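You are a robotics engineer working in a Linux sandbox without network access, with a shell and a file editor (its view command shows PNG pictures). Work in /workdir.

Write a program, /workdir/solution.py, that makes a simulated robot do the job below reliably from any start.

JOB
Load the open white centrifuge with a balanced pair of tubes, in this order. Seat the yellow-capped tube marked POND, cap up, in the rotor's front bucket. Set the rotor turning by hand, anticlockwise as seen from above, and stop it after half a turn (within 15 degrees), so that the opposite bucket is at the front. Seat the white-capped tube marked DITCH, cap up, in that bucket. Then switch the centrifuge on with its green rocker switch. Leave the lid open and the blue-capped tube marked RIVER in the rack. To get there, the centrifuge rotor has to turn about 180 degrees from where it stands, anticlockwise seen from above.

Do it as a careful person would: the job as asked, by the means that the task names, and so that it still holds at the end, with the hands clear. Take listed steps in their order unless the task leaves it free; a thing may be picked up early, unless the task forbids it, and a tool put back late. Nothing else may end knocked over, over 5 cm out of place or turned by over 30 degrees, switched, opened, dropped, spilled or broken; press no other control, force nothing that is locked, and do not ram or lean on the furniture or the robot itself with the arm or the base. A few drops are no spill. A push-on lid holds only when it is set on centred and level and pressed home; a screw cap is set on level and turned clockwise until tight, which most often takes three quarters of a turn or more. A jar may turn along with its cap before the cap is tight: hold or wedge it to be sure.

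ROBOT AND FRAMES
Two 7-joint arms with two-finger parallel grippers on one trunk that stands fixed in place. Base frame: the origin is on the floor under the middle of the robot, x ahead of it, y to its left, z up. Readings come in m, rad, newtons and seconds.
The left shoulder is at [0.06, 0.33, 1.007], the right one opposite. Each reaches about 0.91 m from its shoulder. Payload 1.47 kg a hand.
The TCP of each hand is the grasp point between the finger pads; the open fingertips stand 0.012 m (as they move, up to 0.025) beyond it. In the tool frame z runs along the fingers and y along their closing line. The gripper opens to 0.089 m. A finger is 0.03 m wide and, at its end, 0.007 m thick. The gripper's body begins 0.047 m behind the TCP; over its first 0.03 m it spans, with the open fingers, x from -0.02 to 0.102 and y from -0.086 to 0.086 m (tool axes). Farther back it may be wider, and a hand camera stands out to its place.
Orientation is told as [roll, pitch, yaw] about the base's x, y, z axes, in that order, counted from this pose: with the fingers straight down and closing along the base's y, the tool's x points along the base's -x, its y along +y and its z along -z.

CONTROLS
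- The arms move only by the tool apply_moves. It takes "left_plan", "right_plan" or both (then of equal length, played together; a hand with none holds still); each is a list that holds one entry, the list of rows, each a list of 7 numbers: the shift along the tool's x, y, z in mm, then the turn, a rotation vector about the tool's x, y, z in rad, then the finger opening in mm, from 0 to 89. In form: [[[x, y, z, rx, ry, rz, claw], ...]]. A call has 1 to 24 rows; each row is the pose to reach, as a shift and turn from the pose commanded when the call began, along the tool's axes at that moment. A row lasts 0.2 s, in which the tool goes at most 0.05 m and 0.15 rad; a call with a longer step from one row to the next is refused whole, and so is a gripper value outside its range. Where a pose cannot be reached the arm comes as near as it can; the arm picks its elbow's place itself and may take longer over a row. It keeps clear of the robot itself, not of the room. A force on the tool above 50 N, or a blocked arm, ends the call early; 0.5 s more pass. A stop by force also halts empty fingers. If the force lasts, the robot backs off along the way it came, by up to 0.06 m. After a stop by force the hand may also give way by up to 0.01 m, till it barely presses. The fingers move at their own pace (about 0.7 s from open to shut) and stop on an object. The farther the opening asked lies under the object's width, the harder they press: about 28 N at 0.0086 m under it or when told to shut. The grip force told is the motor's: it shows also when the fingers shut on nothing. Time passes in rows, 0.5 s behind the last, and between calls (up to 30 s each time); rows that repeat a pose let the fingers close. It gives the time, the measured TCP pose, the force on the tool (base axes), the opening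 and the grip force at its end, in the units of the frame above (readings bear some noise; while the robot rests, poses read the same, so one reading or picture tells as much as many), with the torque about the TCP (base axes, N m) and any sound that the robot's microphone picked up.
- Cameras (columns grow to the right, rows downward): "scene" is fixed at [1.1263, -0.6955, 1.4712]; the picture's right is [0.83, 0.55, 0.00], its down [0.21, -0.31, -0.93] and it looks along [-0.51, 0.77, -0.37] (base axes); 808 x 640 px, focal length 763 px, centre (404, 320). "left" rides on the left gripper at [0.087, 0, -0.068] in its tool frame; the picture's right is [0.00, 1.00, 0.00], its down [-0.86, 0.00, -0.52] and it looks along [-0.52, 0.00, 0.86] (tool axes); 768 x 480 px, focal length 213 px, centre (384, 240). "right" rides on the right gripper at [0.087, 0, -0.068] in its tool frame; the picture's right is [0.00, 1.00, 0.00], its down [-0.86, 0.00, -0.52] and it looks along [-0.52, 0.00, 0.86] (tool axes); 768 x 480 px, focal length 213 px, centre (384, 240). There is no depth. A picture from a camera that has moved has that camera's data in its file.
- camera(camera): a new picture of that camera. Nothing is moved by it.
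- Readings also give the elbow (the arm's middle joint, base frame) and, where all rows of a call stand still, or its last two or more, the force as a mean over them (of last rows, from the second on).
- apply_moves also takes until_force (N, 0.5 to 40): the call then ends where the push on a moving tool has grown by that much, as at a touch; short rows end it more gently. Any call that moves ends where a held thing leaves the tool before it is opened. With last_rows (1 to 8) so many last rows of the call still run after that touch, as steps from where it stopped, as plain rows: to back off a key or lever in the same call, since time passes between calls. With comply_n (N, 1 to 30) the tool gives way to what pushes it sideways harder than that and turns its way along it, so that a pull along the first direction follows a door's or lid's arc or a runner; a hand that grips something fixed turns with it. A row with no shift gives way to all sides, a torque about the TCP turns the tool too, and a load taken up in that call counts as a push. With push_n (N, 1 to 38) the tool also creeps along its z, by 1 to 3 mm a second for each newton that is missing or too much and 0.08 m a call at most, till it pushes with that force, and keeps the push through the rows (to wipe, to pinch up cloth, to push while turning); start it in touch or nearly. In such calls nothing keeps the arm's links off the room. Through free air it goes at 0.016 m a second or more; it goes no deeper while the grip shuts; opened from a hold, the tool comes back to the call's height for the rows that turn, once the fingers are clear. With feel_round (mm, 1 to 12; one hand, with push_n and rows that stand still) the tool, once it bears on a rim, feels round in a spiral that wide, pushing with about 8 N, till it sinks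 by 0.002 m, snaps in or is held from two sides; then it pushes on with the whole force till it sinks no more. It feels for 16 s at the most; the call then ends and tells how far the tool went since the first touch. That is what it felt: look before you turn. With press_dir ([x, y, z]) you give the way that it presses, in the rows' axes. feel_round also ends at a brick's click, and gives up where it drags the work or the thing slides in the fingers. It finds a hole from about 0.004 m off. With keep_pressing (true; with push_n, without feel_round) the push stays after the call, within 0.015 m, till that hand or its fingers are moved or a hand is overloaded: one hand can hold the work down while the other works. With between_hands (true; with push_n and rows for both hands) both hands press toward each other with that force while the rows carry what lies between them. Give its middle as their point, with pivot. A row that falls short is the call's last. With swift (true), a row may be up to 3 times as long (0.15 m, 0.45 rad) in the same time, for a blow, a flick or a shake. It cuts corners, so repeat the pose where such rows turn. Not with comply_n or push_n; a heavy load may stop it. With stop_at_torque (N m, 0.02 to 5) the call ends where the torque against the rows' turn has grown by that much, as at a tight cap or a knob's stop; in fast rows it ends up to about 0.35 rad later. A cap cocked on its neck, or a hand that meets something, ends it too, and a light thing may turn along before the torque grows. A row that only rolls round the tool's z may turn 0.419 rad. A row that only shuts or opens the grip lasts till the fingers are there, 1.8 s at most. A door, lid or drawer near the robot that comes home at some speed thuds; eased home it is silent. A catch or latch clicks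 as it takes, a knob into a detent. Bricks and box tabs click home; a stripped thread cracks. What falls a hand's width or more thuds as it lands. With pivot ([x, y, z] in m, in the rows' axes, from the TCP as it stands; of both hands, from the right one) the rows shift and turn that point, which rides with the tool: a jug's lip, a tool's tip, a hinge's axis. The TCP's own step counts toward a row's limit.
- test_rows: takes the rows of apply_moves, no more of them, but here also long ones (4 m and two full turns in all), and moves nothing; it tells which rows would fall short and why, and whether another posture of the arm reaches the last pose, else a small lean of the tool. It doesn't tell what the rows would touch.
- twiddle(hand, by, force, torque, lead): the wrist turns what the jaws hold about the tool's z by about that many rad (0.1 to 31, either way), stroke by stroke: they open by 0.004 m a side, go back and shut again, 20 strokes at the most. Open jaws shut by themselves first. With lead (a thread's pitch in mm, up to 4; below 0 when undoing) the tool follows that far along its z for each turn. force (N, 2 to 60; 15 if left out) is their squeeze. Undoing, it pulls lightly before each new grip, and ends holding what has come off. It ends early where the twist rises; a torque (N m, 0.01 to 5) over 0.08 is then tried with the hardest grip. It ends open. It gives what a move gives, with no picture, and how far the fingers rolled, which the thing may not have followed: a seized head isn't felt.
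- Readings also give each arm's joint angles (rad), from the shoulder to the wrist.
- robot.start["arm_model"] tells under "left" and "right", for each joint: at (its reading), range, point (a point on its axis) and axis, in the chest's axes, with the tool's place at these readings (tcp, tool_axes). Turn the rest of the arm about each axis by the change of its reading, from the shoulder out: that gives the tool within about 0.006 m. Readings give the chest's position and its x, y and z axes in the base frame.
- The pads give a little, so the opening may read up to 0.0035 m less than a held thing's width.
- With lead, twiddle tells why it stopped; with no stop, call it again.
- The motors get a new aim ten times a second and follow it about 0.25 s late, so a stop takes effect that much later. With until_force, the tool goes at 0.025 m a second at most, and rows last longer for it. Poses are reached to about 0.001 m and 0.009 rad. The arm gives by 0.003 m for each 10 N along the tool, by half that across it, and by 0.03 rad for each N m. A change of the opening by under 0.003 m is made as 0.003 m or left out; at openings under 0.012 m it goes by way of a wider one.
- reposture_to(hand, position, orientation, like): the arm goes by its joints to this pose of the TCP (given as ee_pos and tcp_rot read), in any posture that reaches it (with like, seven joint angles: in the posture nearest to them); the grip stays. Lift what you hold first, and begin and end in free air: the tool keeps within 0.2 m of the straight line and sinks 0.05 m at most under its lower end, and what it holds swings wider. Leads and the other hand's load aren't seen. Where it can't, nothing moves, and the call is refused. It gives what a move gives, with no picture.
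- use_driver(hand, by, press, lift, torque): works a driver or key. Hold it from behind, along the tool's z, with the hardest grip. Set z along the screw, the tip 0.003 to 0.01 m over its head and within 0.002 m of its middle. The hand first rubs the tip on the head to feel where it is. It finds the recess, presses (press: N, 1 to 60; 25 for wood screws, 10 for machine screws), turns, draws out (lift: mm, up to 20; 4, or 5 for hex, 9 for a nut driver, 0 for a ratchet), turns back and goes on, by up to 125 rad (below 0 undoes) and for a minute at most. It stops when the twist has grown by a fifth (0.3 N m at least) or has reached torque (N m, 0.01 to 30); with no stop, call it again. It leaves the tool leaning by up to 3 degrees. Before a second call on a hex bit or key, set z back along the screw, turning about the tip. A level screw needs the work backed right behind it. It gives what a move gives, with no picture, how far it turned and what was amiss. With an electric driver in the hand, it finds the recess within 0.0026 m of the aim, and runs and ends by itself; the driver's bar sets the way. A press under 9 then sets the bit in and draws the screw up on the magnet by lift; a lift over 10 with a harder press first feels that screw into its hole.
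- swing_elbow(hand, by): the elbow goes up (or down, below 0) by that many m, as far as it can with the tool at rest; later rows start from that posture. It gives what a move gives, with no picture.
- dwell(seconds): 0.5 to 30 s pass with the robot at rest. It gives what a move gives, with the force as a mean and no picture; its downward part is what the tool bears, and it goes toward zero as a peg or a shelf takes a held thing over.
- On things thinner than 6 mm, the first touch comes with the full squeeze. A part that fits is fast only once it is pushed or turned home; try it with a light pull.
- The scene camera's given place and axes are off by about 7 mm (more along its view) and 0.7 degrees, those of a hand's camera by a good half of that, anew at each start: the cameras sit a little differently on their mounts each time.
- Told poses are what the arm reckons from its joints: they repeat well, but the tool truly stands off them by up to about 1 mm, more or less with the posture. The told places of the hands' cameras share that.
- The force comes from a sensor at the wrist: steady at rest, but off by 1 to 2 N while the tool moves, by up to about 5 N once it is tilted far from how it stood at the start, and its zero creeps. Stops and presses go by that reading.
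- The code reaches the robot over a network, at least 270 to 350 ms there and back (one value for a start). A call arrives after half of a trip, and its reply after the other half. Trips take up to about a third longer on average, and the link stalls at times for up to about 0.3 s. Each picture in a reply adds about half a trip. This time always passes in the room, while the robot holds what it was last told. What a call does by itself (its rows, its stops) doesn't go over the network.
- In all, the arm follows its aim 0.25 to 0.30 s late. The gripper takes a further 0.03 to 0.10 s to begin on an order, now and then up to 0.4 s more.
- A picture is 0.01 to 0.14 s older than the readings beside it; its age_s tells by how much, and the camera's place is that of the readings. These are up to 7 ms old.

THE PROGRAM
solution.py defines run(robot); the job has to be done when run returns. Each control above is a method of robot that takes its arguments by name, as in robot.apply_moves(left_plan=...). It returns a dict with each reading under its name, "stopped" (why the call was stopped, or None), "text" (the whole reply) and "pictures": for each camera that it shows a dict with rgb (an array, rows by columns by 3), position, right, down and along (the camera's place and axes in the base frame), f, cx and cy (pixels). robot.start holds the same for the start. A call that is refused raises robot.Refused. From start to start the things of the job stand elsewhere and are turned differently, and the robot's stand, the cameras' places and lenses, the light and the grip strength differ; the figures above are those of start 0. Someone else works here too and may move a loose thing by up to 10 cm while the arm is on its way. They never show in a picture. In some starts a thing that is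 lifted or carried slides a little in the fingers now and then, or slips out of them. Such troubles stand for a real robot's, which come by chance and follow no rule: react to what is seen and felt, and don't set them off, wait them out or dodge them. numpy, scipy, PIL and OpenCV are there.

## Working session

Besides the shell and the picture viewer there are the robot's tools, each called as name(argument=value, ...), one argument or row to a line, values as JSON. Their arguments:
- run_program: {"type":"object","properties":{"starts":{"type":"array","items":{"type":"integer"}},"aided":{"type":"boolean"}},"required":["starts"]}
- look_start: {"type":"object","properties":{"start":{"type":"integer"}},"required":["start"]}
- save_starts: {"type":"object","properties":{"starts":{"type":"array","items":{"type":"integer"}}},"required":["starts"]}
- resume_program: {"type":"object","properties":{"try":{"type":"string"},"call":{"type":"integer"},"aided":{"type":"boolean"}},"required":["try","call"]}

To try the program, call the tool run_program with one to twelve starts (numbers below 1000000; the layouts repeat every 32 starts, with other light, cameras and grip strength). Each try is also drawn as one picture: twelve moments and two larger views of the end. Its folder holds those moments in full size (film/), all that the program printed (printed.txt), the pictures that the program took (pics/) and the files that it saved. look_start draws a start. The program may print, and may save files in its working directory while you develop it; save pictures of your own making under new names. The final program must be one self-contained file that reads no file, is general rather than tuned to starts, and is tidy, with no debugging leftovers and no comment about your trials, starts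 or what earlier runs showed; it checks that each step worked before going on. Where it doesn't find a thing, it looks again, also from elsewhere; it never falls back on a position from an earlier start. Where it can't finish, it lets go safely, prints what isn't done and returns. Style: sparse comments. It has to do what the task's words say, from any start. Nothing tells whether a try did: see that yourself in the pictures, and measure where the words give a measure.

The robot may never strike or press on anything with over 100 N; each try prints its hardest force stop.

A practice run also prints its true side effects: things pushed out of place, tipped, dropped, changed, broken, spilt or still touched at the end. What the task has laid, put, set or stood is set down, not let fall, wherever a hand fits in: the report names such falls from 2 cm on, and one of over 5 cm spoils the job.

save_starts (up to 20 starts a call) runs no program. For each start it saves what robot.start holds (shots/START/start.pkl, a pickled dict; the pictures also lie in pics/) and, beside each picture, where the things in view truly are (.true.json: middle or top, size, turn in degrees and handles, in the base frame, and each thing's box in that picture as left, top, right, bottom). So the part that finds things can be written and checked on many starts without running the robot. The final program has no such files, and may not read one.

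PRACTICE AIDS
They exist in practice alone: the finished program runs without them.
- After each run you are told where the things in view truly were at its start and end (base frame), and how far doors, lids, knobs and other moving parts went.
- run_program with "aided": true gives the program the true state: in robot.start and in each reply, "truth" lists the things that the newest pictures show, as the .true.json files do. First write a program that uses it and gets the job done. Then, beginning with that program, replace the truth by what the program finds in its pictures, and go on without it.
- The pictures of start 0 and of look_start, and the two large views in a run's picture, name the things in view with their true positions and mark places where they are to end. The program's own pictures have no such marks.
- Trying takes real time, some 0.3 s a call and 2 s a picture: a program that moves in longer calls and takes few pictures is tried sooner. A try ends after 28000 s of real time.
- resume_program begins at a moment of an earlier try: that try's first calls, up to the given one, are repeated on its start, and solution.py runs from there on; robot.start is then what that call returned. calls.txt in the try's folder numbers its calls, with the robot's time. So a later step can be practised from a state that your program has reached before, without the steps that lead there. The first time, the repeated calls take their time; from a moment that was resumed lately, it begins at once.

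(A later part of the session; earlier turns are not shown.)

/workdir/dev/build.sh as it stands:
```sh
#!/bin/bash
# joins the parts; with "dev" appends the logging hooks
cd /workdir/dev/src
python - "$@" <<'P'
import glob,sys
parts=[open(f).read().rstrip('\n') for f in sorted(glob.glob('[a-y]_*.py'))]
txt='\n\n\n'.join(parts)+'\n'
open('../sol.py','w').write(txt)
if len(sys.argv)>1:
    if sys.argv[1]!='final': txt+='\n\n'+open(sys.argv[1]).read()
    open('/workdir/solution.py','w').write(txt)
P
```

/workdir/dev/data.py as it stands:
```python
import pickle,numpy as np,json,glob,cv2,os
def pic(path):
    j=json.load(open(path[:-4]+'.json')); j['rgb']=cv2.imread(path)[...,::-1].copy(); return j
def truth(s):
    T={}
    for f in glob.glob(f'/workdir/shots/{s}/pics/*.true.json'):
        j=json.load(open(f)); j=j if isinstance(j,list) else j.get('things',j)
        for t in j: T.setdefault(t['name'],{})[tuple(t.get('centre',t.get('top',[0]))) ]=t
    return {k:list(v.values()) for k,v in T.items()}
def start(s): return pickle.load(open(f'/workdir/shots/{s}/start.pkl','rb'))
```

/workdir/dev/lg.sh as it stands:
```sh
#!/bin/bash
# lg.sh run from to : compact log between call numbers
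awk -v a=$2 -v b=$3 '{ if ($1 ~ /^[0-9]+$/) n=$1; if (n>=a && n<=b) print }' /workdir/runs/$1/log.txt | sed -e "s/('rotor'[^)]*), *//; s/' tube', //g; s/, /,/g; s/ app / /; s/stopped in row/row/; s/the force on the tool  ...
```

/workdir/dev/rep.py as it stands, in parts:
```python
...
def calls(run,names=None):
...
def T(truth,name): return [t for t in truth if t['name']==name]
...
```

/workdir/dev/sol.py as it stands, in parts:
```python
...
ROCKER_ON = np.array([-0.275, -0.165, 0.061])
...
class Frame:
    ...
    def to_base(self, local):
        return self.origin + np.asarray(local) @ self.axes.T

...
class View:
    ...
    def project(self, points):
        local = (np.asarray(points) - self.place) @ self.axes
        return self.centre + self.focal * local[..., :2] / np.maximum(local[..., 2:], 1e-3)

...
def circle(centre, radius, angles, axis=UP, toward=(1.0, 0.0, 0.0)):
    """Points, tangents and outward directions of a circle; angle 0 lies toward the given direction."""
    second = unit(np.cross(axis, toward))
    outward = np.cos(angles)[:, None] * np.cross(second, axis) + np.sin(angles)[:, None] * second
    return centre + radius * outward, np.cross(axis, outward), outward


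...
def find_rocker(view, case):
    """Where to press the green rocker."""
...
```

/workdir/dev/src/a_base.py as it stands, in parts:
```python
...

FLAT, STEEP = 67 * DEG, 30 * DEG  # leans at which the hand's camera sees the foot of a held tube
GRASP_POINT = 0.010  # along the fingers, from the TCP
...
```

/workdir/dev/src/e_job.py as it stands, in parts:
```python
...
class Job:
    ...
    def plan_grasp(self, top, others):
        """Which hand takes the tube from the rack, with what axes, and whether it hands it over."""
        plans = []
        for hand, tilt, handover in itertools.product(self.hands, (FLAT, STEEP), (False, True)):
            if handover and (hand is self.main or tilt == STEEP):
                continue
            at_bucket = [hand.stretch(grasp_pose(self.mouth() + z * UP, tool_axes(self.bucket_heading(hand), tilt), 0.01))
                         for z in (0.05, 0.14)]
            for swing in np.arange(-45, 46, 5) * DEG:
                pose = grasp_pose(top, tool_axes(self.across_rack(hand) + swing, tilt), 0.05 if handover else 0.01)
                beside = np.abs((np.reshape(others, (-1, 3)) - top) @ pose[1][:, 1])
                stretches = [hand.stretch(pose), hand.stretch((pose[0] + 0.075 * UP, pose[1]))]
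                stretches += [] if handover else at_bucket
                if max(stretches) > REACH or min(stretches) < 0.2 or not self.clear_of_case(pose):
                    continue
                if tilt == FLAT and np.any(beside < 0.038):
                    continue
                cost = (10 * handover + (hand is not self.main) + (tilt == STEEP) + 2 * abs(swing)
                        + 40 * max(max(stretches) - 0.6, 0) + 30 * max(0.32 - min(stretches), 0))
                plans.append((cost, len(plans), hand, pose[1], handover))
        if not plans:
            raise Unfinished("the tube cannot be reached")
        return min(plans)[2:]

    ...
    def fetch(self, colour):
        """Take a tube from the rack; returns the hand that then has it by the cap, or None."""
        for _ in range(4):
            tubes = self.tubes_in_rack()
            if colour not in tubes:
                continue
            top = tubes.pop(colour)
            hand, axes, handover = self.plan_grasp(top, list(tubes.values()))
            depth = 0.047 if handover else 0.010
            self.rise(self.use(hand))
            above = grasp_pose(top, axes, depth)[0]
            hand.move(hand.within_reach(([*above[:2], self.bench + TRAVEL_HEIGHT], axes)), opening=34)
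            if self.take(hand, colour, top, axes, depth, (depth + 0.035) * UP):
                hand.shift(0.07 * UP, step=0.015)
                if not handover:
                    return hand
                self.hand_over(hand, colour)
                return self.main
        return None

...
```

run_program(
  starts=[5,7,1,2,3,4],
  aided=true,
)

```text
start 5: the program ran to its end; ended at 183 s after 83 calls; force stops 1, the hardest at 50 N; side effects: none; picture: runs/013_start5/film.png
truly, at the start (base frame, m): centrifuge tube middle [0.323, -0.406, 0.973], turned -135.0 degrees; centrifuge front bucket top [0.707, -0.325, 1.02], turned -135.0 degrees; centrifuge rotor middle [0.785, -0.403, 1.041], turned to 0.0 degrees (shut 0.0, open 180.0); centrifuge tube middle [0.264, -0.466, 0.973], turned -135.0 degrees; centrifuge back bucket top [0.863, -0.48, 1.02], turned -135.0 degrees; centrifuge power switch middle [0.482, -0.333, 0.975], turned to -7.0 degrees (shut -7.0, open 7.0); centrifuge stop button middle [0.529, -0.274, 0.968], slid to -0.0 (shut 0.0, open 0.004); centrifuge start button middle [0.572, -0.232, 0.968], slid to -0.0 (shut 0.0, open 0.004); centrifuge tube middle [0.353, -0.377, 0.973], turned -135.0 degrees; centrifuge time dial middle [0.638, -0.157, 0.972], turned to 0.0 degrees (shut 0.0, open 180.0); tube rack middle [0.308, -0.421, 0.935], turned -135.0 degrees
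truly, at the end (base frame, m): centrifuge tube middle [0.863, -0.479, 1.079], turned 105.0 degrees; centrifuge front bucket top [0.863, -0.48, 1.02], turned 45.0 degrees; centrifuge rotor middle [0.785, -0.403, 1.041], turned to 180.0 degrees (shut 0.0, open 180.0); centrifuge tube middle [0.707, -0.327, 1.079], turned -65.0 degrees; centrifuge back bucket top [0.707, -0.325, 1.02], turned 45.0 degrees; centrifuge power switch middle [0.481, -0.333, 0.975], turned to 7.0 degrees (shut -7.0, open 7.0); centrifuge tube middle [0.353, -0.377, 0.973], turned -135.0 degrees; centrifuge stop button middle [0.529, -0.274, 0.968], slid to -0.0 (shut 0.0, open 0.004); tube rack middle [0.308, -0.421, 0.935], turned -135.0 degrees; centrifuge start button middle [0.572, -0.232, 0.968], slid to -0.0 (shut 0.0, open 0.004)
truly, parts that move: centrifuge rotor turns from 0 (shut) to 180 (open) degrees: 0 at the start, 0 to 180 on the way, 180 at the end; centrifuge power switch turns from -7 (shut) to 7 (open) degrees: -7 at the start, -7 to 7 on the way, 7 at the end; centrifuge stop button slides from 0 (shut) to 4 (open) mm: -0 at the start, -0 to -0 on the way, -0 at the end; centrifuge start button slides from 0 (shut) to 4 (open) mm: -0 at the start, -0 to -0 on the way, -0 at the end; centrifuge time dial turns from 0 (shut) to 180 (open) degrees: 0 at the start, 0 to 0 on the way, 0 at the end; centrifuge speed dial turns from 0 (shut) to 180 (open) degrees: 0 at the start, 0 to 0 on the way, 0 at the end; centrifuge lid turns from 0 (shut) to 85 (open) degrees: 85 at the start, 85 to 85 on the way, 85 at the end; photometer wavelength dial turns from 0 (shut) to 240 (open) degrees: 0 at the start, 0 to 0 on the way, 0 at the end
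Done.

start 7: the program ran to its end; ended at 37 s after 18 calls; force stops 0; side effects: none; picture: runs/013_start7/film.png
truly, at the start (base frame, m): centrifuge tube middle [0.484, 0.259, 0.973], turned -45.0 degrees; centrifuge rotor middle [0.474, 0.714, 1.041], turned to 0.0 degrees (shut 0.0, open 180.0); centrifuge tube middle [0.543, 0.199, 0.973], turned -45.0 degrees; centrifuge back bucket top [0.552, 0.792, 1.02], turned -45.0 degrees; centrifuge power switch middle [0.404, 0.411, 0.975], turned to -7.0 degrees (shut -7.0, open 7.0); centrifuge tube middle [0.454, 0.288, 0.973], turned -45.0 degrees; centrifuge stop button middle [0.345, 0.458, 0.968], slid to -0.0 (shut 0.0, open 0.004); centrifuge start button middle [0.303, 0.501, 0.968], slid to -0.0 (shut 0.0, open 0.004); tube rack middle [0.499, 0.244, 0.935], turned -45.0 degrees; centrifuge time dial middle [0.228, 0.567, 0.972], turned to 0.0 degrees (shut 0.0, open 180.0)
truly, at the end (base frame, m): centrifuge tube middle [0.522, 0.711, 1.032], turned 10.0 degrees; centrifuge rotor middle [0.474, 0.714, 1.041], turned to -0.0 degrees (shut 0.0, open 180.0); centrifuge tube middle [0.543, 0.199, 0.973], turned -45.0 degrees; centrifuge power switch middle [0.404, 0.411, 0.975], turned to -7.0 degrees (shut -7.0, open 7.0); centrifuge tube middle [0.454, 0.288, 0.973], turned -45.0 degrees; centrifuge stop button middle [0.345, 0.458, 0.968], slid to -0.0 (shut 0.0, open 0.004); centrifuge start button middle [0.303, 0.501, 0.968], slid to -0.0 (shut 0.0, open 0.004); tube rack middle [0.499, 0.244, 0.935], turned -45.0 degrees; centrifuge time dial middle [0.228, 0.567, 0.972], turned to 0.0 degrees (shut 0.0, open 180.0)
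truly, parts that move: centrifuge rotor turns from 0 (shut) to 180 (open) degrees: 0 at the start, 0 to 0 on the way, -0 at the end; centrifuge power switch turns from -7 (shut) to 7 (open) degrees: -7 at the start, -7 to -7 on the way, -7 at the end; centrifuge stop button slides from 0 (shut) to 4 (open) mm: -0 at the start, -0 to -0 on the way, -0 at the end; centrifuge start button slides from 0 (shut) to 4 (open) mm: -0 at the start, -0 to -0 on the way, -0 at the end; centrifuge time dial turns from 0 (shut) to 180 (open) degrees: 0 at the start, 0 to 0 on the way, 0 at the end; centrifuge speed dial turns from 0 (shut) to 180 (open) degrees: 0 at the start, 0 to 0 on the way, 0 at the end; centrifuge lid turns from 0 (shut) to 85 (open) degrees: 85 at the start, 85 to 85 on the way, 85 at the end; photometer wavelength dial turns from 0 (shut) to 240 (open) degrees: 0 at the start, 0 to 0 on the way, 0 at the end
Stopped: the yellow tube slipped out. Not done: seat the yellow tube; turn the rotor by half a turn; seat the white tube; check the load; switch the centrifuge on.

start 1: the program ran to its end; ended at 180 s after 80 calls; force stops 0; side effects: none; picture: runs/013_start1/film.png
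truly, at the start (base frame, m): centrifuge tube middle [0.649, -0.109, 0.973], turned -90.0 degrees; centrifuge rotor middle [0.84, 0.22, 1.041], turned to 0.0 degrees (shut 0.0, open 180.0); centrifuge tube middle [0.649, -0.193, 0.973], turned -90.0 degrees; centrifuge power switch middle [0.576, 0.055, 0.975], turned to -7.0 degrees (shut -7.0, open 7.0); centrifuge stop button middle [0.568, 0.13, 0.968], slid to -0.0 (shut 0.0, open 0.004); centrifuge start button middle [0.568, 0.19, 0.968], slid to -0.0 (shut 0.0, open 0.004); centrifuge time dial middle [0.562, 0.29, 0.972], turned to 0.0 degrees (shut 0.0, open 180.0); photometer read button middle [0.635, -0.53, 0.961], slid to -0.0 (shut 0.0, open 0.004); photometer power switch middle [0.646, -0.62, 0.97], turned to 7.0 degrees (shut -7.0, open 7.0); photometer zero button middle [0.635, -0.46, 0.961], slid to -0.0 (shut 0.0, open 0.004); cuvette middle [0.59, -0.746, 0.939], turned -90.0 degrees; cuvette middle [0.59, -0.782, 0.939], turned -90.0 degrees; centrifuge speed dial middle [0.57, 0.38, 0.978], turned to 0.0 degrees (shut 0.0, open 180.0); cuvette middle [0.59, -0.818, 0.939], turned -90.0 degrees; cuvette rack middle [0.59, -0.8, 0.921], turned -90.0 degrees; photometer wavelength dial middle [0.643, -0.355, 0.975], turned to 0.0 degrees (shut 0.0, open 240.0)
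truly, at the end (base frame, m): centrifuge tube middle [0.951, 0.216, 1.079], turned 79.0 degrees; centrifuge front bucket top [0.95, 0.216, 1.02], turned 88.0 degrees; centrifuge rotor middle [0.84, 0.22, 1.041], turned to 178.1 degrees (shut 0.0, open 180.0); centrifuge tube middle [0.73, 0.223, 1.079], turned -88.0 degrees; centrifuge power switch middle [0.576, 0.055, 0.975], turned to 7.0 degrees (shut -7.0, open 7.0); centrifuge time dial middle [0.562, 0.29, 0.972], turned to 0.0 degrees (shut 0.0, open 180.0); centrifuge speed dial middle [0.57, 0.38, 0.978], turned to 0.0 degrees (shut 0.0, open 180.0); centrifuge start button middle [0.568, 0.19, 0.968], slid to -0.0 (shut 0.0, open 0.004); centrifuge stop button middle [0.568, 0.13, 0.968], slid to -0.0 (shut 0.0, open 0.004)
truly, parts that move: centrifuge rotor turns from 0 (shut) to 180 (open) degrees: 0 at the start, -0.8 to 178.4 on the way, 178.1 at the end; centrifuge power switch turns from -7 (shut) to 7 (open) degrees: -7 at the start, -7 to 7 on the way, 7 at the end; centrifuge stop button slides from 0 (shut) to 4 (open) mm: -0 at the start, -0 to -0 on the way, -0 at the end; centrifuge start button slides from 0 (shut) to 4 (open) mm: -0 at the start, -0 to -0 on the way, -0 at the end; centrifuge time dial turns from 0 (shut) to 180 (open) degrees: 0 at the start, 0 to 0 on the way, 0 at the end; photometer read button slides from 0 (shut) to 4 (open) mm: -0 at the start, -0 to -0 on the way, -0 at the end; photometer power switch turns from -7 (shut) to 7 (open) degrees: 7 at the start, 7 to 7 on the way, 7 at the end; photometer zero button slides from 0 (shut) to 4 (open) mm: -0 at the start, -0 to -0 on the way, -0 at the end
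Done.

start 2: the program ran to its end; ended at 156 s after 70 calls; force stops 0; side effects: none; picture: runs/013_start2/film.png
truly, at the start (base frame, m): centrifuge tube middle [0.598, -0.109, 0.973], turned -90.0 degrees; centrifuge rotor middle [0.89, 0.22, 1.041], turned to 0.0 degrees (shut 0.0, open 180.0); centrifuge tube middle [0.598, -0.193, 0.973], turned -90.0 degrees; centrifuge back bucket top [1.0, 0.22, 1.02], turned -90.0 degrees; centrifuge power switch middle [0.626, 0.055, 0.975], turned to -7.0 degrees (shut -7.0, open 7.0); centrifuge tube middle [0.598, -0.067, 0.973], turned -90.0 degrees; centrifuge stop button middle [0.618, 0.13, 0.968], slid to -0.0 (shut 0.0, open 0.004); tube rack middle [0.598, -0.13, 0.935], turned -90.0 degrees; centrifuge start button middle [0.618, 0.19, 0.968], slid to -0.0 (shut 0.0, open 0.004); centrifuge time dial middle [0.612, 0.29, 0.972], turned to 0.0 degrees (shut 0.0, open 180.0); centrifuge speed dial middle [0.62, 0.38, 0.978], turned to 0.0 degrees (shut 0.0, open 180.0)
truly, at the end (base frame, m): centrifuge tube middle [1.001, 0.216, 1.079], turned 81.0 degrees; centrifuge front bucket top [1.0, 0.218, 1.02], turned 89.0 degrees; centrifuge rotor middle [0.89, 0.22, 1.041], turned to 179.0 degrees (shut 0.0, open 180.0); centrifuge tube middle [0.782, 0.224, 1.079], turned -77.0 degrees; centrifuge back bucket top [0.78, 0.222, 1.02], turned 89.0 degrees; centrifuge power switch middle [0.626, 0.055, 0.975], turned to -7.0 degrees (shut -7.0, open 7.0); centrifuge time dial middle [0.612, 0.29, 0.972], turned to 0.0 degrees (shut 0.0, open 180.0); centrifuge speed dial middle [0.62, 0.38, 0.978], turned to 0.0 degrees (shut 0.0, open 180.0); centrifuge start button middle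 [0.618, 0.19, 0.968], slid to -0.0 (shut 0.0, open 0.004)
truly, parts that move: centrifuge rotor turns from 0 (shut) to 180 (open) degrees: 0 at the start, -0.3 to 179 on the way, 179 at the end; centrifuge power switch turns from -7 (shut) to 7 (open) degrees: -7 at the start, -7 to -7 on the way, -7 at the end; centrifuge stop button slides from 0 (shut) to 4 (open) mm: -0 at the start, -0 to -0 on the way, -0 at the end; centrifuge start button slides from 0 (shut) to 4 (open) mm: -0 at the start, -0 to -0 on the way, -0 at the end; centrifuge time dial turns from 0 (shut) to 180 (open) degrees: 0 at the start, 0 to 0 on the way, 0 at the end; centrifuge speed dial turns from 0 (shut) to 180 (open) degrees: 0 at the start, 0 to 0 on the way, 0 at the end; centrifuge lid turns from 0 (shut) to 85 (open) degrees: 85 at the start, 85 to 85 on the way, 85 at the end; photometer wavelength dial turns from 0 (shut) to 240 (open) degrees: 0 at the start, 0 to 0 on the way, 0 at the end
Stopped: the white tube slipped out. Not done: seat the white tube; check the load; switch the centrifuge on.

start 3: the program ran to its end; ended at 181 s after 78 calls; force stops 0; side effects: none; picture: runs/013_start3/film.png
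truly, at the start (base frame, m): centrifuge tube middle [0.59, -0.101, 0.973], turned -90.0 degrees; centrifuge rotor middle [0.84, 0.27, 1.041], turned to 0.0 degrees (shut 0.0, open 180.0); centrifuge tube middle [0.59, -0.185, 0.973], turned -90.0 degrees; centrifuge power switch middle [0.576, 0.105, 0.975], turned to -7.0 degrees (shut -7.0, open 7.0); centrifuge start button middle [0.568, 0.24, 0.968], slid to -0.0 (shut 0.0, open 0.004); centrifuge stop button middle [0.568, 0.18, 0.968], slid to -0.0 (shut 0.0, open 0.004); centrifuge time dial middle [0.562, 0.34, 0.972], turned to 0.0 degrees (shut 0.0, open 180.0); centrifuge tube middle [0.59, -0.059, 0.973], turned -90.0 degrees; centrifuge speed dial middle [0.57, 0.43, 0.978], turned to 0.0 degrees (shut 0.0, open 180.0); tube rack middle [0.59, -0.122, 0.935], turned -90.0 degrees
truly, at the end (base frame, m): centrifuge tube middle [0.95, 0.269, 1.079], turned 85.0 degrees; centrifuge front bucket top [0.95, 0.269, 1.02], turned 89.0 degrees; centrifuge rotor middle [0.84, 0.27, 1.041], turned to 179.4 degrees (shut 0.0, open 180.0); centrifuge tube middle [0.729, 0.271, 1.079], turned -94.0 degrees; centrifuge power switch middle [0.576, 0.105, 0.975], turned to 7.0 degrees (shut -7.0, open 7.0); centrifuge time dial middle [0.562, 0.34, 0.972], turned to 0.0 degrees (shut 0.0, open 180.0); centrifuge start button middle [0.568, 0.24, 0.968], slid to -0.0 (shut 0.0, open 0.004); centrifuge stop button middle [0.568, 0.18, 0.968], slid to -0.0 (shut 0.0, open 0.004); centrifuge speed dial middle [0.57, 0.43, 0.978], turned to 0.0 degrees (shut 0.0, open 180.0); photometer wavelength dial middle [0.643, -0.305, 0.975], turned to 0.0 degrees (shut 0.0, open 240.0)
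truly, parts that move: centrifuge rotor turns from 0 (shut) to 180 (open) degrees: 0 at the start, 0 to 179.5 on the way, 179.4 at the end; centrifuge power switch turns from -7 (shut) to 7 (open) degrees: -7 at the start, -7 to 7 on the way, 7 at the end; centrifuge start button slides from 0 (shut) to 4 (open) mm: -0 at the start, -0 to -0 on the way, -0 at the end; centrifuge stop button slides from 0 (shut) to 4 (open) mm: -0 at the start, -0 to -0 on the way, -0 at the end; centrifuge time dial turns from 0 (shut) to 180 (open) degrees: 0 at the start, 0 to 0 on the way, 0 at the end; centrifuge speed dial turns from 0 (shut) to 180 (open) degrees: 0 at the start, 0 to 0 on the way, 0 at the end; photometer wavelength dial turns from 0 (shut) to 240 (open) degrees: 0 at the start, 0 to 0 on the way, 0 at the end; centrifuge lid turns from 0 (shut) to 85 (open) degrees: 85 at the start, 85 to 85 on the way, 85 at the end
Done.

start 4: the program ran to its end; ended at 177 s after 81 calls; force stops 0; side effects: none; picture: runs/013_start4/film.png
truly, at the start (base frame, m): centrifuge tube middle [0.769, -0.059, 0.973], turned -90.0 degrees; centrifuge rotor middle [0.84, 0.27, 1.041], turned to 0.0 degrees (shut 0.0, open 180.0); centrifuge tube middle [0.769, -0.143, 0.973], turned -90.0 degrees; centrifuge back bucket top [0.95, 0.27, 1.02], turned -90.0 degrees; centrifuge power switch middle [0.576, 0.105, 0.975], turned to -7.0 degrees (shut -7.0, open 7.0); photometer read button middle [0.635, -0.48, 0.961], slid to -0.0 (shut 0.0, open 0.004); centrifuge stop button middle [0.568, 0.18, 0.968], slid to -0.0 (shut 0.0, open 0.004)
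truly, at the end (base frame, m): centrifuge tube middle [0.949, 0.27, 1.079], turned 85.0 degrees; centrifuge front bucket top [0.95, 0.269, 1.02], turned 90.0 degrees; centrifuge rotor middle [0.84, 0.27, 1.041], turned to 179.7 degrees (shut 0.0, open 180.0); centrifuge tube middle [0.731, 0.27, 1.079], turned -68.0 degrees; centrifuge power switch middle [0.576, 0.105, 0.975], turned to 7.0 degrees (shut -7.0, open 7.0); centrifuge time dial middle [0.562, 0.34, 0.972], turned to 0.0 degrees (shut 0.0, open 180.0); centrifuge start button middle [0.568, 0.24, 0.968], slid to -0.0 (shut 0.0, open 0.004); centrifuge stop button middle [0.568, 0.18, 0.968], slid to -0.0 (shut 0.0, open 0.004); centrifuge speed dial middle [0.57, 0.43, 0.978], turned to 0.0 degrees (shut 0.0, open 180.0); photometer wavelength dial middle [0.643, -0.305, 0.975], turned to 0.0 degrees (shut 0.0, open 240.0)
truly, parts that move: centrifuge rotor turns from 0 (shut) to 180 (open) degrees: 0 at the start, 0 to 179.8 on the way, 179.7 at the end; centrifuge power switch turns from -7 (shut) to 7 (open) degrees: -7 at the start, -7 to 7 on the way, 7 at the end; photometer read button slides from 0 (shut) to 4 (open) mm: -0 at the start, -0 to -0 on the way, -0 at the end; centrifuge stop button slides from 0 (shut) to 4 (open) mm: -0 at the start, -0 to -0 on the way, -0 at the end; centrifuge time dial turns from 0 (shut) to 180 (open) degrees: 0 at the start, 0 to 0 on the way, 0 at the end; centrifuge start button slides from 0 (shut) to 4 (open) mm: -0 at the start, -0 to -0 on the way, -0 at the end; centrifuge speed dial turns from 0 (shut) to 180 (open) degrees: 0 at the start, 0 to 0 on the way, 0 at the end; photometer wavelength dial turns from 0 (shut) to 240 (open) degrees: 0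 at the start, 0 to 0 on the way, 0 at the end
Done.
```

```bash
cd /workdir/dev && ./lg.sh 013_start7 13 200 260; echo; ./lg.sh 013_start2 58 200 260; echo; grep -B3 -A2 "above 50\|over 50\|50 N" ../runs/013_start5/log.txt | cut -c1-250; tail -22 ../runs/013_start5/log.txt | cut -c1-220
```

```text
 13 t25.4 l [0.4813,0.2568,1.0299] R(h45 t30) F [-0.2,-0.1,0.2] w 0.034 q [-0.4,-0.5,0.7,2.3,-0.2,0.9,1.1] 
 14 pic left [([0.484,0.259,0.973],0),([0.543,0.199,0.973],0),([0.454,0.288,0.973],0)]
 find_cap (yellow) -> [0.4842,0.2597,1.0306]
 15 t27.3 l [0.4814,0.2567,1.0302] R(h45 t30) F [-0.2,0.0,0.4] w 0.0201 q [-0.4,-0.5,0.7,2.3,-0.2,0.9,1.1] 
< take True
 16 t29.1 l [0.4816,0.2565,1.1004] R(h45 t30) F [-0.3,0.2,0.1] w 0.0195 q [-0.4,-0.5,0.7,2.2,-0.2,1.1,1.1] 
> lower_in (left,yellow)
 17 t33.8 l [0.3936,0.6351,1.2474] R(h42 t30) F [-0.2,-0.1,0.1] w 0.0 q [-0.5,-0.4,-0.2,1.8,-0.1,1.2,0.1] STOP row 20 (left hand): the held thing left the tool; the commanded pose is now the 
> withdraw ()
 18 t36.4 l [0.3297,0.2894,1.2966] R(h0 t50) F [-0.5,-0.1,0.4] w 0.0888 q [-0.1,-1.1,0.1,2.2,0.2,1.2,-0.0] 

 58 t127.9 l [0.5909,-0.1935,1.0679] R(h-1 t67) F [2.0,-1.9,-0.5] w 0.0339 q [-1.4,-0.9,1.9,1.5,-0.3,0.4,1.3] 
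 59 t129.0 l [0.591,-0.1936,1.0703] R(h-1 t67) F [2.3,-1.1,0.2] w 0.0339 q [-1.4,-0.9,1.9,1.5,-0.3,0.5,1.3] 
 60 t134.8 l [0.5895,-0.1923,1.0242] R(h-1 t67) F [2.2,-1.5,-0.1] w 0.0339 q [-1.4,-1.0,1.9,1.6,-0.3,0.4,1.3] 
 61 pic left [([1.001,0.216,1.079],0),([0.598,-0.193,0.973],0),([0.598,-0.067,0.973],0)]
 find_cap (white) -> [0.6001,-0.1939,1.0306]
 62 t136.8 l [0.591,-0.1941,1.0244] R(h-1 t67) F [2.2,-1.2,0.1] w 0.0339 q [-1.4,-1.0,1.9,1.5,-0.3,0.4,1.3] 
 63 t138.5 l [0.591,-0.194,1.0245] R(h-1 t67) F [2.4,-1.2,0.1] w 0.02 q [-1.4,-1.0,1.9,1.5,-0.3,0.4,1.3] 
< take True
 64 t140.4 l [0.5913,-0.1942,1.0942] R(h-1 t67) F [2.4,-1.5,-0.2] w 0.02 q [-1.4,-0.9,1.9,1.5,-0.3,0.5,1.2] 
> lower_in (left,white)
 65 t146.2 l [0.7718,0.2257,1.2089] R(h-8 t67) F [2.4,-2.1,-0.4] w 0.0197 q [-2.5,-0.3,2.6,1.7,0.5,0.1,-0.4] 
 66 pic left [([1.001,0.216,1.079],0),([0.778,0.226,1.158],1),([0.598,-0.067,0.973],0)]
 find_cap (white) -> None
 find_foot () -> [0.7801,0.2269,1.097]
 find_rotor () -> (Frame([0.8919 0.2212 0.9113] -0.3),-0.0190)
 67 t148.1 l [0.7733,0.2257,1.205] R(h-8 t68) F [2.4,-1.2,-0.2] w 0.0197 q [-2.5,-0.3,2.7,1.7,0.6,0.1,-0.5] 
 68 t150.9 l [0.7729,0.2245,1.1802] R(h-9 t67) F [2.1,-1.4,-0.2] w 0.0 q [-2.5,-0.3,2.6,1.7,0.9,0.0,-0.7] STOP row 10 (left hand): the held thing left the tool; the commanded pose is now the 
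> withdraw ()
 69 t152.0 l [0.773,0.2242,1.1973] R(h-8 t67) F [2.2,-1.3,0.0] w 0.0 q [-2.4,-0.3,2.5,1.7,0.8,0.1,-0.6] 
 70 t155.8 l [0.3292,0.291,1.297] R(h-0 t50) F [1.7,-0.9,-0.1] w 0.0887 q [-2.3,1.1,3.0,2.2,-0.6,1.4,0.6] 

     display_lit () -> False 0.04s
     find_rocker () -> [0.4763, -0.3288, 0.9742] 0.00s
  77 t171.2 app r [0.4626, -0.3159, 1.01] R(h-45 t55) F [0.1, 0.5, -0.1] w 0.0 q [-0.6, -0.9, 0.9, 2.7, -0.3, 0.5, 1.3]   
  78 t175.9 app r [0.4692, -0.3202, 0.999] R(h-45 t55) F [-0.5, 1.8, 0.8] w 0.0 q [-0.7, -0.8, 1.0, 2.7, -0.3, 0.4, 1.3] STOP stopped in row 20 (right hand): the force on the tool passed its limit at 50 N (the readin  click
  79 t177.2 app r [0.4515, -0.3031, 1.0299] R(h-45 t55) F [0.3, 0.2, -0.1] w 0.0 q [-0.5, -0.9, 0.9, 2.7, -0.3, 0.6, 1.3]   
  80 t178.5 app r [0.4295, -0.2844, 1.0883] R(h-44 t55) F [0.7, 0.2, 0.0] w 0.0 q [-0.4, -1.0, 0.8, 2.6, -0.2, 0.8, 1.2]   
> check ()
> switch_on ()
  70 t159.0 app r [0.4305, -0.2853, 1.0865] R(h-45 t55) F [0.4, 0.5, 0.3] w 0.0 q [-0.4, -1.0, 0.8, 2.6, -0.2, 0.8, 1.2]   
  71 pic right [(' tube', [0.863, -0.479, 1.079], 0), ('rotor', [0.785, -0.403, 1.041], 180.0), (' tube', [0.707, -0.327, 1.079], 0), (' tube', [0.353, -0.377, 0.973], 0)]
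     display_lit () -> False 0.04s
     find_rocker () -> [0.4767, -0.3289, 0.9745] 0.00s
  72 t161.4 app r [0.4626, -0.3153, 1.0105] R(h-45 t55) F [0.5, 0.4, 0.1] w 0.0 q [-0.6, -0.9, 0.9, 2.7, -0.3, 0.5, 1.3]   
  73 t166.1 app r [0.4685, -0.3209, 1.0008] R(h-45 t55) F [0.0, 0.7, 0.6] w 0.0 q [-0.7, -0.8, 0.9, 2.7, -0.3, 0.4, 1.3] STOP stopped in row 19 (right hand): the force on the tool changed by as much as was asked; the  
  74 t167.4 app r [0.4506, -0.3029, 1.0321] R(h-45 t55) F [0.6, 0.6, -0.1] w 0.0 q [-0.5, -0.9, 0.9, 2.7, -0.3, 0.6, 1.2]   
  75 t168.7 app r [0.4295, -0.2858, 1.0875] R(h-45 t55) F [0.6, -0.1, 0.1] w 0.0 q [-0.4, -1.0, 0.8, 2.6, -0.2, 0.8, 1.2]   
  76 pic right [(' tube', [0.863, -0.479, 1.079], 0), ('rotor', [0.785, -0.403, 1.041], 180.0), (' tube', [0.707, -0.327, 1.079], 0), (' tube', [0.353, -0.377, 0.973], 0)]
     display_lit () -> False 0.04s
     find_rocker () -> [0.4763, -0.3288, 0.9742] 0.00s
  77 t171.2 app r [0.4626, -0.3159, 1.01] R(h-45 t55) F [0.1, 0.5, -0.1] w 0.0 q [-0.6, -0.9, 0.9, 2.7, -0.3, 0.5, 1.3]   
  78 t175.9 app r [0.4692, -0.3202, 0.999] R(h-45 t55) F [-0.5, 1.8, 0.8] w 0.0 q [-0.7, -0.8, 1.0, 2.7, -0.3, 0.4, 1.3] STOP stopped in row 20 (right hand): the force on the tool passed its limit at 50 N (the readin  cl
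  79 t177.2 app r [0.4515, -0.3031, 1.0299] R(h-45 t55) F [0.3, 0.2, -0.1] w 0.0 q [-0.5, -0.9, 0.9, 2.7, -0.3, 0.6, 1.3]   
  80 t178.5 app r [0.4295, -0.2844, 1.0883] R(h-44 t55) F [0.7, 0.2, 0.0] w 0.0 q [-0.4, -1.0, 0.8, 2.6, -0.2, 0.8, 1.2]   
  81 pic right [(' tube', [0.863, -0.479, 1.079], 0), ('rotor', [0.785, -0.403, 1.041], 180.0), (' tube', [0.707, -0.327, 1.079], 0), (' tube', [0.353, -0.377, 0.973], 0)]
     display_lit () -> True 0.04s
> withdraw ()
  82 t180.5 app r [0.4294, -0.2855, 1.2015] R(h-45 t55) F [0.9, 0.2, 0.3] w 0.0 q [-0.4, -0.9, 0.6, 2.3, -0.3, 1.0, 1.0]   
  83 t182.8 app r [0.3292, -0.2897, 1.2956] R(h0 t50) F [0.2, 0.3, -0.1] w 0.0888 q [0.2, -1.1, 0.1, 2.3, -0.1, 1.1, 0.2]   
```

View /workdir/runs/013_start7/film.png

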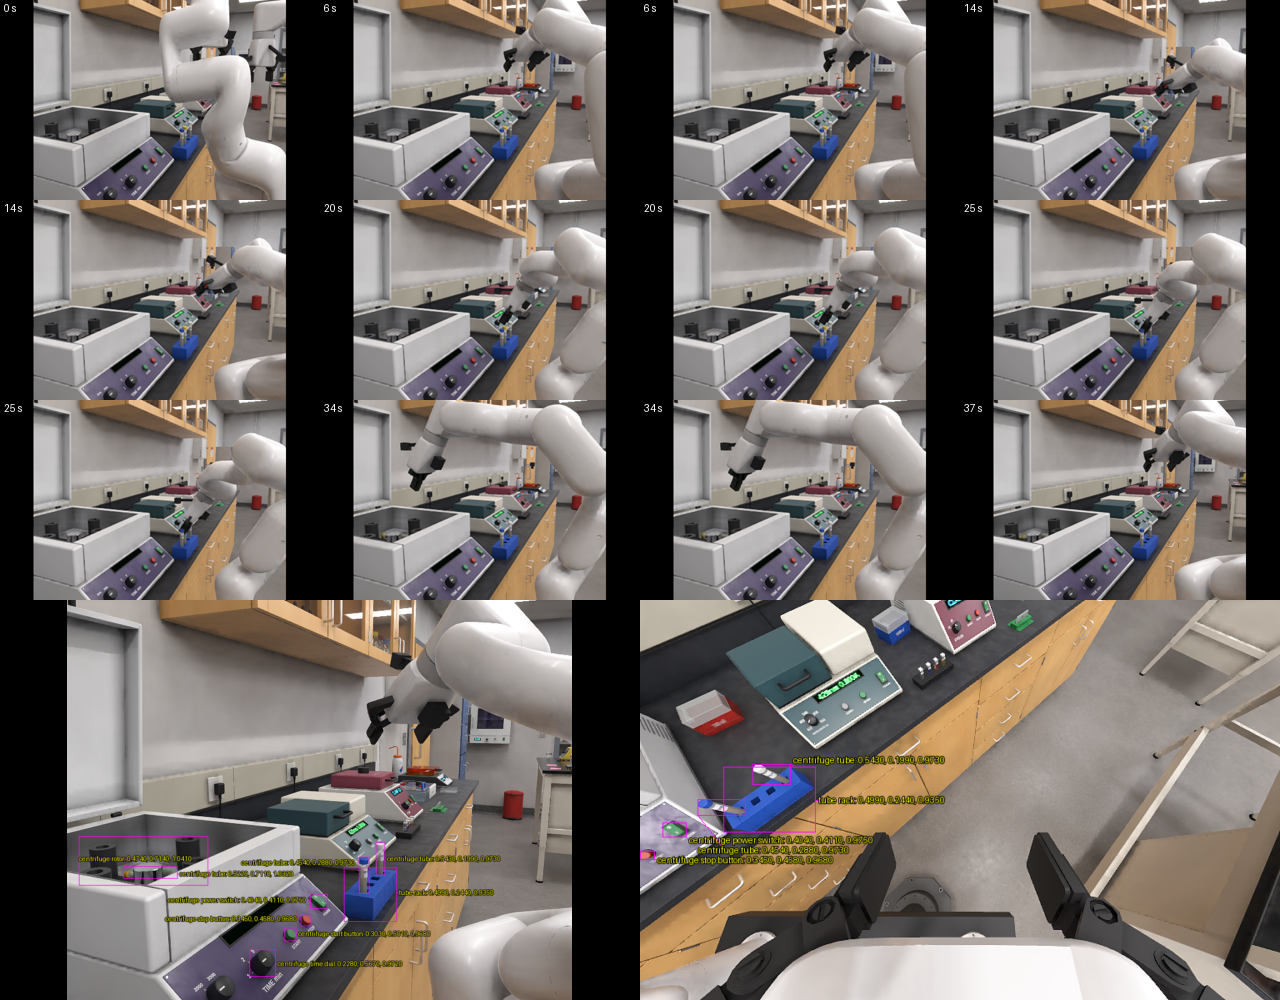

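```bash
cd /workdir/dev
cp -r src src_v013 && sed -i 's/depth = 0.047 if handover else 0.010/depth = 0.047 if handover else 0.010 if axes[2, 2] < -0.7 else 0.029/; s/+ (tilt == STEEP) + 2/+ 4 * (tilt == STEEP) + 2/' src/e_job.py && sed -i 's/FLAT, STEEP = 67 \* DEG/FLAT, STEEP = 64 * DEG/' src/a_base.py && ./build.sh ../hook.py
```

```text
(no output)
```

run_program(
  starts=[7,2],
  aided=true,
)

```text
start 7: the program ran to its end; ended at 169 s after 83 calls; force stops 0; side effects: none; picture: runs/014_start7/film.png
truly, at the start (base frame, m): centrifuge tube middle [0.484, 0.259, 0.973], turned -45.0 degrees; centrifuge rotor middle [0.474, 0.714, 1.041], turned to 0.0 degrees (shut 0.0, open 180.0); centrifuge tube middle [0.543, 0.199, 0.973], turned -45.0 degrees; centrifuge back bucket top [0.552, 0.792, 1.02], turned -45.0 degrees; centrifuge power switch middle [0.404, 0.411, 0.975], turned to -7.0 degrees (shut -7.0, open 7.0); centrifuge tube middle [0.454, 0.288, 0.973], turned -45.0 degrees; centrifuge stop button middle [0.345, 0.458, 0.968], slid to -0.0 (shut 0.0, open 0.004); centrifuge start button middle [0.303, 0.501, 0.968], slid to -0.0 (shut 0.0, open 0.004); tube rack middle [0.499, 0.244, 0.935], turned -45.0 degrees; centrifuge time dial middle [0.228, 0.567, 0.972], turned to 0.0 degrees (shut 0.0, open 180.0)
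truly, at the end (base frame, m): centrifuge tube middle [0.55, 0.79, 1.079], turned 139.0 degrees; centrifuge front bucket top [0.552, 0.792, 1.02], turned 135.0 degrees; centrifuge rotor middle [0.474, 0.714, 1.041], turned to 180.0 degrees (shut 0.0, open 180.0); centrifuge tube middle [0.395, 0.634, 1.079], turned -39.0 degrees; centrifuge power switch middle [0.404, 0.41, 0.975], turned to 7.0 degrees (shut -7.0, open 7.0); centrifuge tube middle [0.454, 0.288, 0.973], turned -45.0 degrees; centrifuge stop button middle [0.345, 0.458, 0.968], slid to -0.0 (shut 0.0, open 0.004); centrifuge start button middle [0.303, 0.501, 0.968], slid to -0.0 (shut 0.0, open 0.004); tube rack middle [0.499, 0.244, 0.935], turned -45.0 degrees; centrifuge time dial middle [0.228, 0.567, 0.972], turned to 0.0 degrees (shut 0.0, open 180.0)
truly, parts that move: centrifuge rotor turns from 0 (shut) to 180 (open) degrees: 0 at the start, 0 to 180 on the way, 180 at the end; centrifuge power switch turns from -7 (shut) to 7 (open) degrees: -7 at the start, -7 to 7 on the way, 7 at the end; centrifuge stop button slides from 0 (shut) to 4 (open) mm: -0 at the start, -0 to -0 on the way, -0 at the end; centrifuge start button slides from 0 (shut) to 4 (open) mm: -0 at the start, -0 to -0 on the way, -0 at the end; centrifuge time dial turns from 0 (shut) to 180 (open) degrees: 0 at the start, 0 to 0 on the way, 0 at the end; centrifuge speed dial turns from 0 (shut) to 180 (open) degrees: 0 at the start, 0 to 0 on the way, 0 at the end; centrifuge lid turns from 0 (shut) to 85 (open) degrees: 85 at the start, 85 to 85 on the way, 85 at the end; photometer wavelength dial turns from 0 (shut) to 240 (open) degrees: 0 at the start, 0 to 0 on the way, 0 at the end
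Done.

start 2: the program ran to its end; ended at 182 s after 81 calls; force stops 0; side effects: none; picture: runs/014_start2/film.png
truly, at the start (base frame, m): centrifuge tube middle [0.598, -0.109, 0.973], turned -90.0 degrees; centrifuge rotor middle [0.89, 0.22, 1.041], turned to 0.0 degrees (shut 0.0, open 180.0); centrifuge tube middle [0.598, -0.193, 0.973], turned -90.0 degrees; centrifuge back bucket top [1.0, 0.22, 1.02], turned -90.0 degrees; centrifuge power switch middle [0.626, 0.055, 0.975], turned to -7.0 degrees (shut -7.0, open 7.0); centrifuge tube middle [0.598, -0.067, 0.973], turned -90.0 degrees; centrifuge stop button middle [0.618, 0.13, 0.968], slid to -0.0 (shut 0.0, open 0.004); tube rack middle [0.598, -0.13, 0.935], turned -90.0 degrees; centrifuge start button middle [0.618, 0.19, 0.968], slid to -0.0 (shut 0.0, open 0.004); centrifuge time dial middle [0.612, 0.29, 0.972], turned to 0.0 degrees (shut 0.0, open 180.0); centrifuge speed dial middle [0.62, 0.38, 0.978], turned to 0.0 degrees (shut 0.0, open 180.0)
truly, at the end (base frame, m): centrifuge tube middle [1.001, 0.217, 1.079], turned 76.0 degrees; centrifuge front bucket top [1.0, 0.218, 1.02], turned 89.0 degrees; centrifuge rotor middle [0.89, 0.22, 1.041], turned to 178.9 degrees (shut 0.0, open 180.0); centrifuge tube middle [0.779, 0.221, 1.079], turned -92.0 degrees; centrifuge power switch middle [0.626, 0.055, 0.975], turned to 7.0 degrees (shut -7.0, open 7.0); centrifuge time dial middle [0.612, 0.29, 0.972], turned to 0.0 degrees (shut 0.0, open 180.0); centrifuge speed dial middle [0.62, 0.38, 0.978], turned to 0.0 degrees (shut 0.0, open 180.0); centrifuge start button middle [0.618, 0.19, 0.968], slid to -0.0 (shut 0.0, open 0.004)
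truly, parts that move: centrifuge rotor turns from 0 (shut) to 180 (open) degrees: 0 at the start, -0.2 to 178.9 on the way, 178.9 at the end; centrifuge power switch turns from -7 (shut) to 7 (open) degrees: -7 at the start, -7 to 7 on the way, 7 at the end; centrifuge stop button slides from 0 (shut) to 4 (open) mm: -0 at the start, -0 to -0 on the way, -0 at the end; centrifuge start button slides from 0 (shut) to 4 (open) mm: -0 at the start, -0 to -0 on the way, -0 at the end; centrifuge time dial turns from 0 (shut) to 180 (open) degrees: 0 at the start, 0 to 0 on the way, 0 at the end; centrifuge speed dial turns from 0 (shut) to 180 (open) degrees: 0 at the start, 0 to 0 on the way, 0 at the end; centrifuge lid turns from 0 (shut) to 85 (open) degrees: 85 at the start, 85 to 85 on the way, 85 at the end; photometer wavelength dial turns from 0 (shut) to 240 (open) degrees: 0 at the start, 0 to 0 on the way, 0 at the end
Done.
```

```bash
cd /workdir/dev && cat > ins.sh <<'E'
#!/bin/bash
# the part of the log between grip and release
awk '/^< take True/{p=1} p{print} p&&/w 0.04[34]/{p=0}' /workdir/runs/$1/log.txt | grep -v find_rotor | sed -e "s/('rotor'[^)]*), *//; s/' tube', //g; s/, /,/g; s/ app / /; s/stopped in row/row/; s/the force on the tool changed by.*/until/; s/  */ /g; s/ 0\.[0-9]*s$//; s/ q \[[^]]*\]//" | cut -c1-${2:-170}
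E
chmod +x ins.sh; ./ins.sh 014_start7; ./ins.sh 014_start2
```

```text
< take True
 16 t30.0 l [0.4772,0.252,1.0768] R(h45 t64) F [-0.5,-0.1,0.1] w 0.0158 
> lower_in (left,yellow)
 17 t35.0 l [0.3898,0.6306,1.1928] R(h42 t64) F [-0.5,0.1,0.2] w 0.0155 
 18 pic left [([0.397,0.636,1.16],1),([0.543,0.199,0.973],0),([0.454,0.288,0.973],0)]
 find_cap (yellow) -> [0.396,0.6366,1.2177]
 find_foot () -> [0.3969,0.637,1.0997]
 19 t36.7 l [0.3916,0.632,1.1881] R(h43 t63) F [-0.5,0.0,0.2] w 0.0155 
 20 t37.7 l [0.3913,0.6309,1.1871] R(h42 t63) F [-0.6,-0.1,0.4] w 0.0155 
 21 t43.5 l [0.391,0.6324,1.1125] R(h42 t64) F [-0.7,-0.1,1.0] w 0.0155 STOP row 23 (left hand): until
 22 t45.1 l [0.391,0.6324,1.1126] R(h42 t64) F [-0.4,-0.1,0.6] w 0.0446 
< take True
 66 t135.3 l [0.5367,0.1939,1.0782] R(h44 t64) F [-0.7,-0.3,0.6] w 0.0155 
> lower_in (left,white)
 67 t140.7 l [0.3895,0.6304,1.1903] R(h43 t64) F [-0.9,-0.3,0.6] w 0.0155 
 68 pic left [([0.55,0.79,1.079],0),([0.396,0.636,1.156],0),([0.454,0.288,0.973],0)]
 find_cap (white) -> [0.3959,0.6371,1.2155]
 find_foot () -> [0.3959,0.6371,1.0975]
 69 t142.3 l [0.3904,0.6313,1.1872] R(h42 t64) F [-0.7,0.0,0.6] w 0.0155 
 70 t147.8 l [0.391,0.6306,1.1157] R(h42 t64) F [-0.4,0.4,1.3] w 0.0155 STOP row 21 (left hand): until
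 71 t149.4 l [0.391,0.6306,1.1158] R(h42 t64) F [-0.8,0.0,0.9] w 0.0436 
< take True
 17 t34.4 l [0.5916,-0.1085,1.0759] R(h0 t64) F [2.0,-1.1,0.3] w 0.0157 
> lower_in (left,yellow)
 18 t39.5 l [0.774,0.2216,1.1896] R(h-9 t64) F [2.4,-1.5,0.4] w 0.0157 
 19 pic left [([0.781,0.22,1.158],1),([0.598,-0.193,0.973],0),([0.598,-0.067,0.973],0)]
 find_cap (yellow) -> [0.7832,0.2203,1.2142]
 find_foot () -> [0.7832,0.2203,1.0962]
 20 t41.5 l [0.7732,0.2237,1.1869] R(h-9 t64) F [2.1,-1.3,0.2] w 0.0157 
 21 t47.4 l [0.7719,0.2233,1.1105] R(h-8 t64) F [2.2,-1.0,0.9] w 0.0157 STOP row 23 (left hand): until
 22 t49.1 l [0.7719,0.2232,1.1105] R(h-8 t64) F [2.1,-0.9,0.6] w 0.0444 
< take True
 63 t142.3 l [0.5909,-0.1926,1.0769] R(h-0 t64) F [2.4,-1.1,-0.3] w 0.0157 
> lower_in (left,white)
 64 t148.0 l [0.774,0.2244,1.1897] R(h-8 t64) F [1.9,-1.3,0.1] w 0.0157 
 65 pic left [([1.001,0.217,1.079],0),([0.78,0.223,1.157],1),([0.598,-0.067,0.973],0)]
 find_cap (white) -> [0.7834,0.223,1.2138]
 find_foot () -> [0.7819,0.2247,1.0958]
 66 t150.0 l [0.7725,0.2255,1.1864] R(h-9 t64) F [2.0,-1.2,0.1] w 0.0157 
 67 t151.1 l [0.7729,0.2256,1.1877] R(h-8 t65) F [2.2,-1.1,0.0] w 0.0157 
 68 t156.8 l [0.772,0.2242,1.1113] R(h-9 t65) F [2.1,-1.3,0.6] w 0.0157 STOP row 23 (left hand): until
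 69 t158.5 l [0.7719,0.2242,1.1113] R(h-9 t65) F [2.2,-1.1,0.0] w 0.0444 
```

```bash
cd /workdir/dev && grep -h "passed its limit" ../runs/013_start5/calls.txt | cut -c1-500; for r in ../runs/01[1-4]_*; do echo $(basename $r) $(grep -c "find_rocker" $r/log.txt); done | tr '\n' ';'; cat > t_rock.py <<'E'
from rep import *
import sys
np.set_printoptions(precision=1,suppress=True)
ims=[]
for run in sorted(glob.glob('../runs/'+sys.argv[1])):
    for name,v,a,k,t in calls(run,['find_rocker']):
        S=T(t,'centrifuge power switch')[0]; case=a[0]
        r=find_rocker(v,case); h=np.array(S['handles'][0] if 'handles' in S else S['handle'])
        print(run[8:],1000*(r-h)@case.axes, 1000*(case.to_base(ROCKER_ON)-h)@case.axes)
        c=v.project(h).astype(int); im=cv2.resize(v.picture['rgb'][c[1]-40:c[1]+24,c[0]-32:c[0]+32,::-1],None,fx=5,fy=5,interpolation=cv2.INTER_CUBIC)
        for p,col in((h,(0,0,255)),(r,(255,255,0)),(np.array(S['centre']),(0,255,255))):
            q=(v.project(p)-c+[32.5,40.5])*5; cv2.circle(im,tuple(q.astype(int)),3,col,-1)
        ims.append(im); break
print(S)
while len(ims)%4: ims.append(ims[0]*0)
cv2.imwrite('/tmp/m1.png',np.vstack([np.hstack(ims[i:i+4]) for i in range(0,len(ims),4)]))
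E
python t_rock.py '01[2-4]_*'
```

```text
011_start0 1;012_start15 1;012_start5 0;012_start7 0;012_start8 1;013_start1 1;013_start2 0;013_start3 1;013_start4 1;013_start5 2;013_start7 0;014_start2 1;014_start7 1;012_start15 [ 6.3 -0.3  1.5] [ 3.2 -2.8 -1. ]
012_start8 [ 5.1  0.3 -0.2] [ 3.  -0.6 -1.8]
013_start1 [4.9 2.  1.5] [ 1.1  2.5 -1.5]
013_start3 [ 3.3  1.3 -0.2] [ 1.1  2.3 -2. ]
013_start4 [ 2.5  1.  -1.4] [ 1.6 -0.8 -2.2]
013_start5 [ 4.7 -0.9  3.5] [ 1.7 -2.6  1.2]
014_start2 [4.5 0.2 0.1] [ 1.9  1.3 -2. ]
014_start7 [ 3.6 -0.7 -0.2] [ 3.  -1.3 -0.7]
{'name': 'centrifuge power switch', 'centre': [0.404, 0.411, 0.975], 'handles': [[0.396, 0.403, 0.971]], 'moves': 'turns', 'axis': [0.71, -0.71, 0.0], 'pivot': [0.404, 0.411, 0.974], 'now': -7.0, 'shut_open': [-7.0, 7.0]}
```

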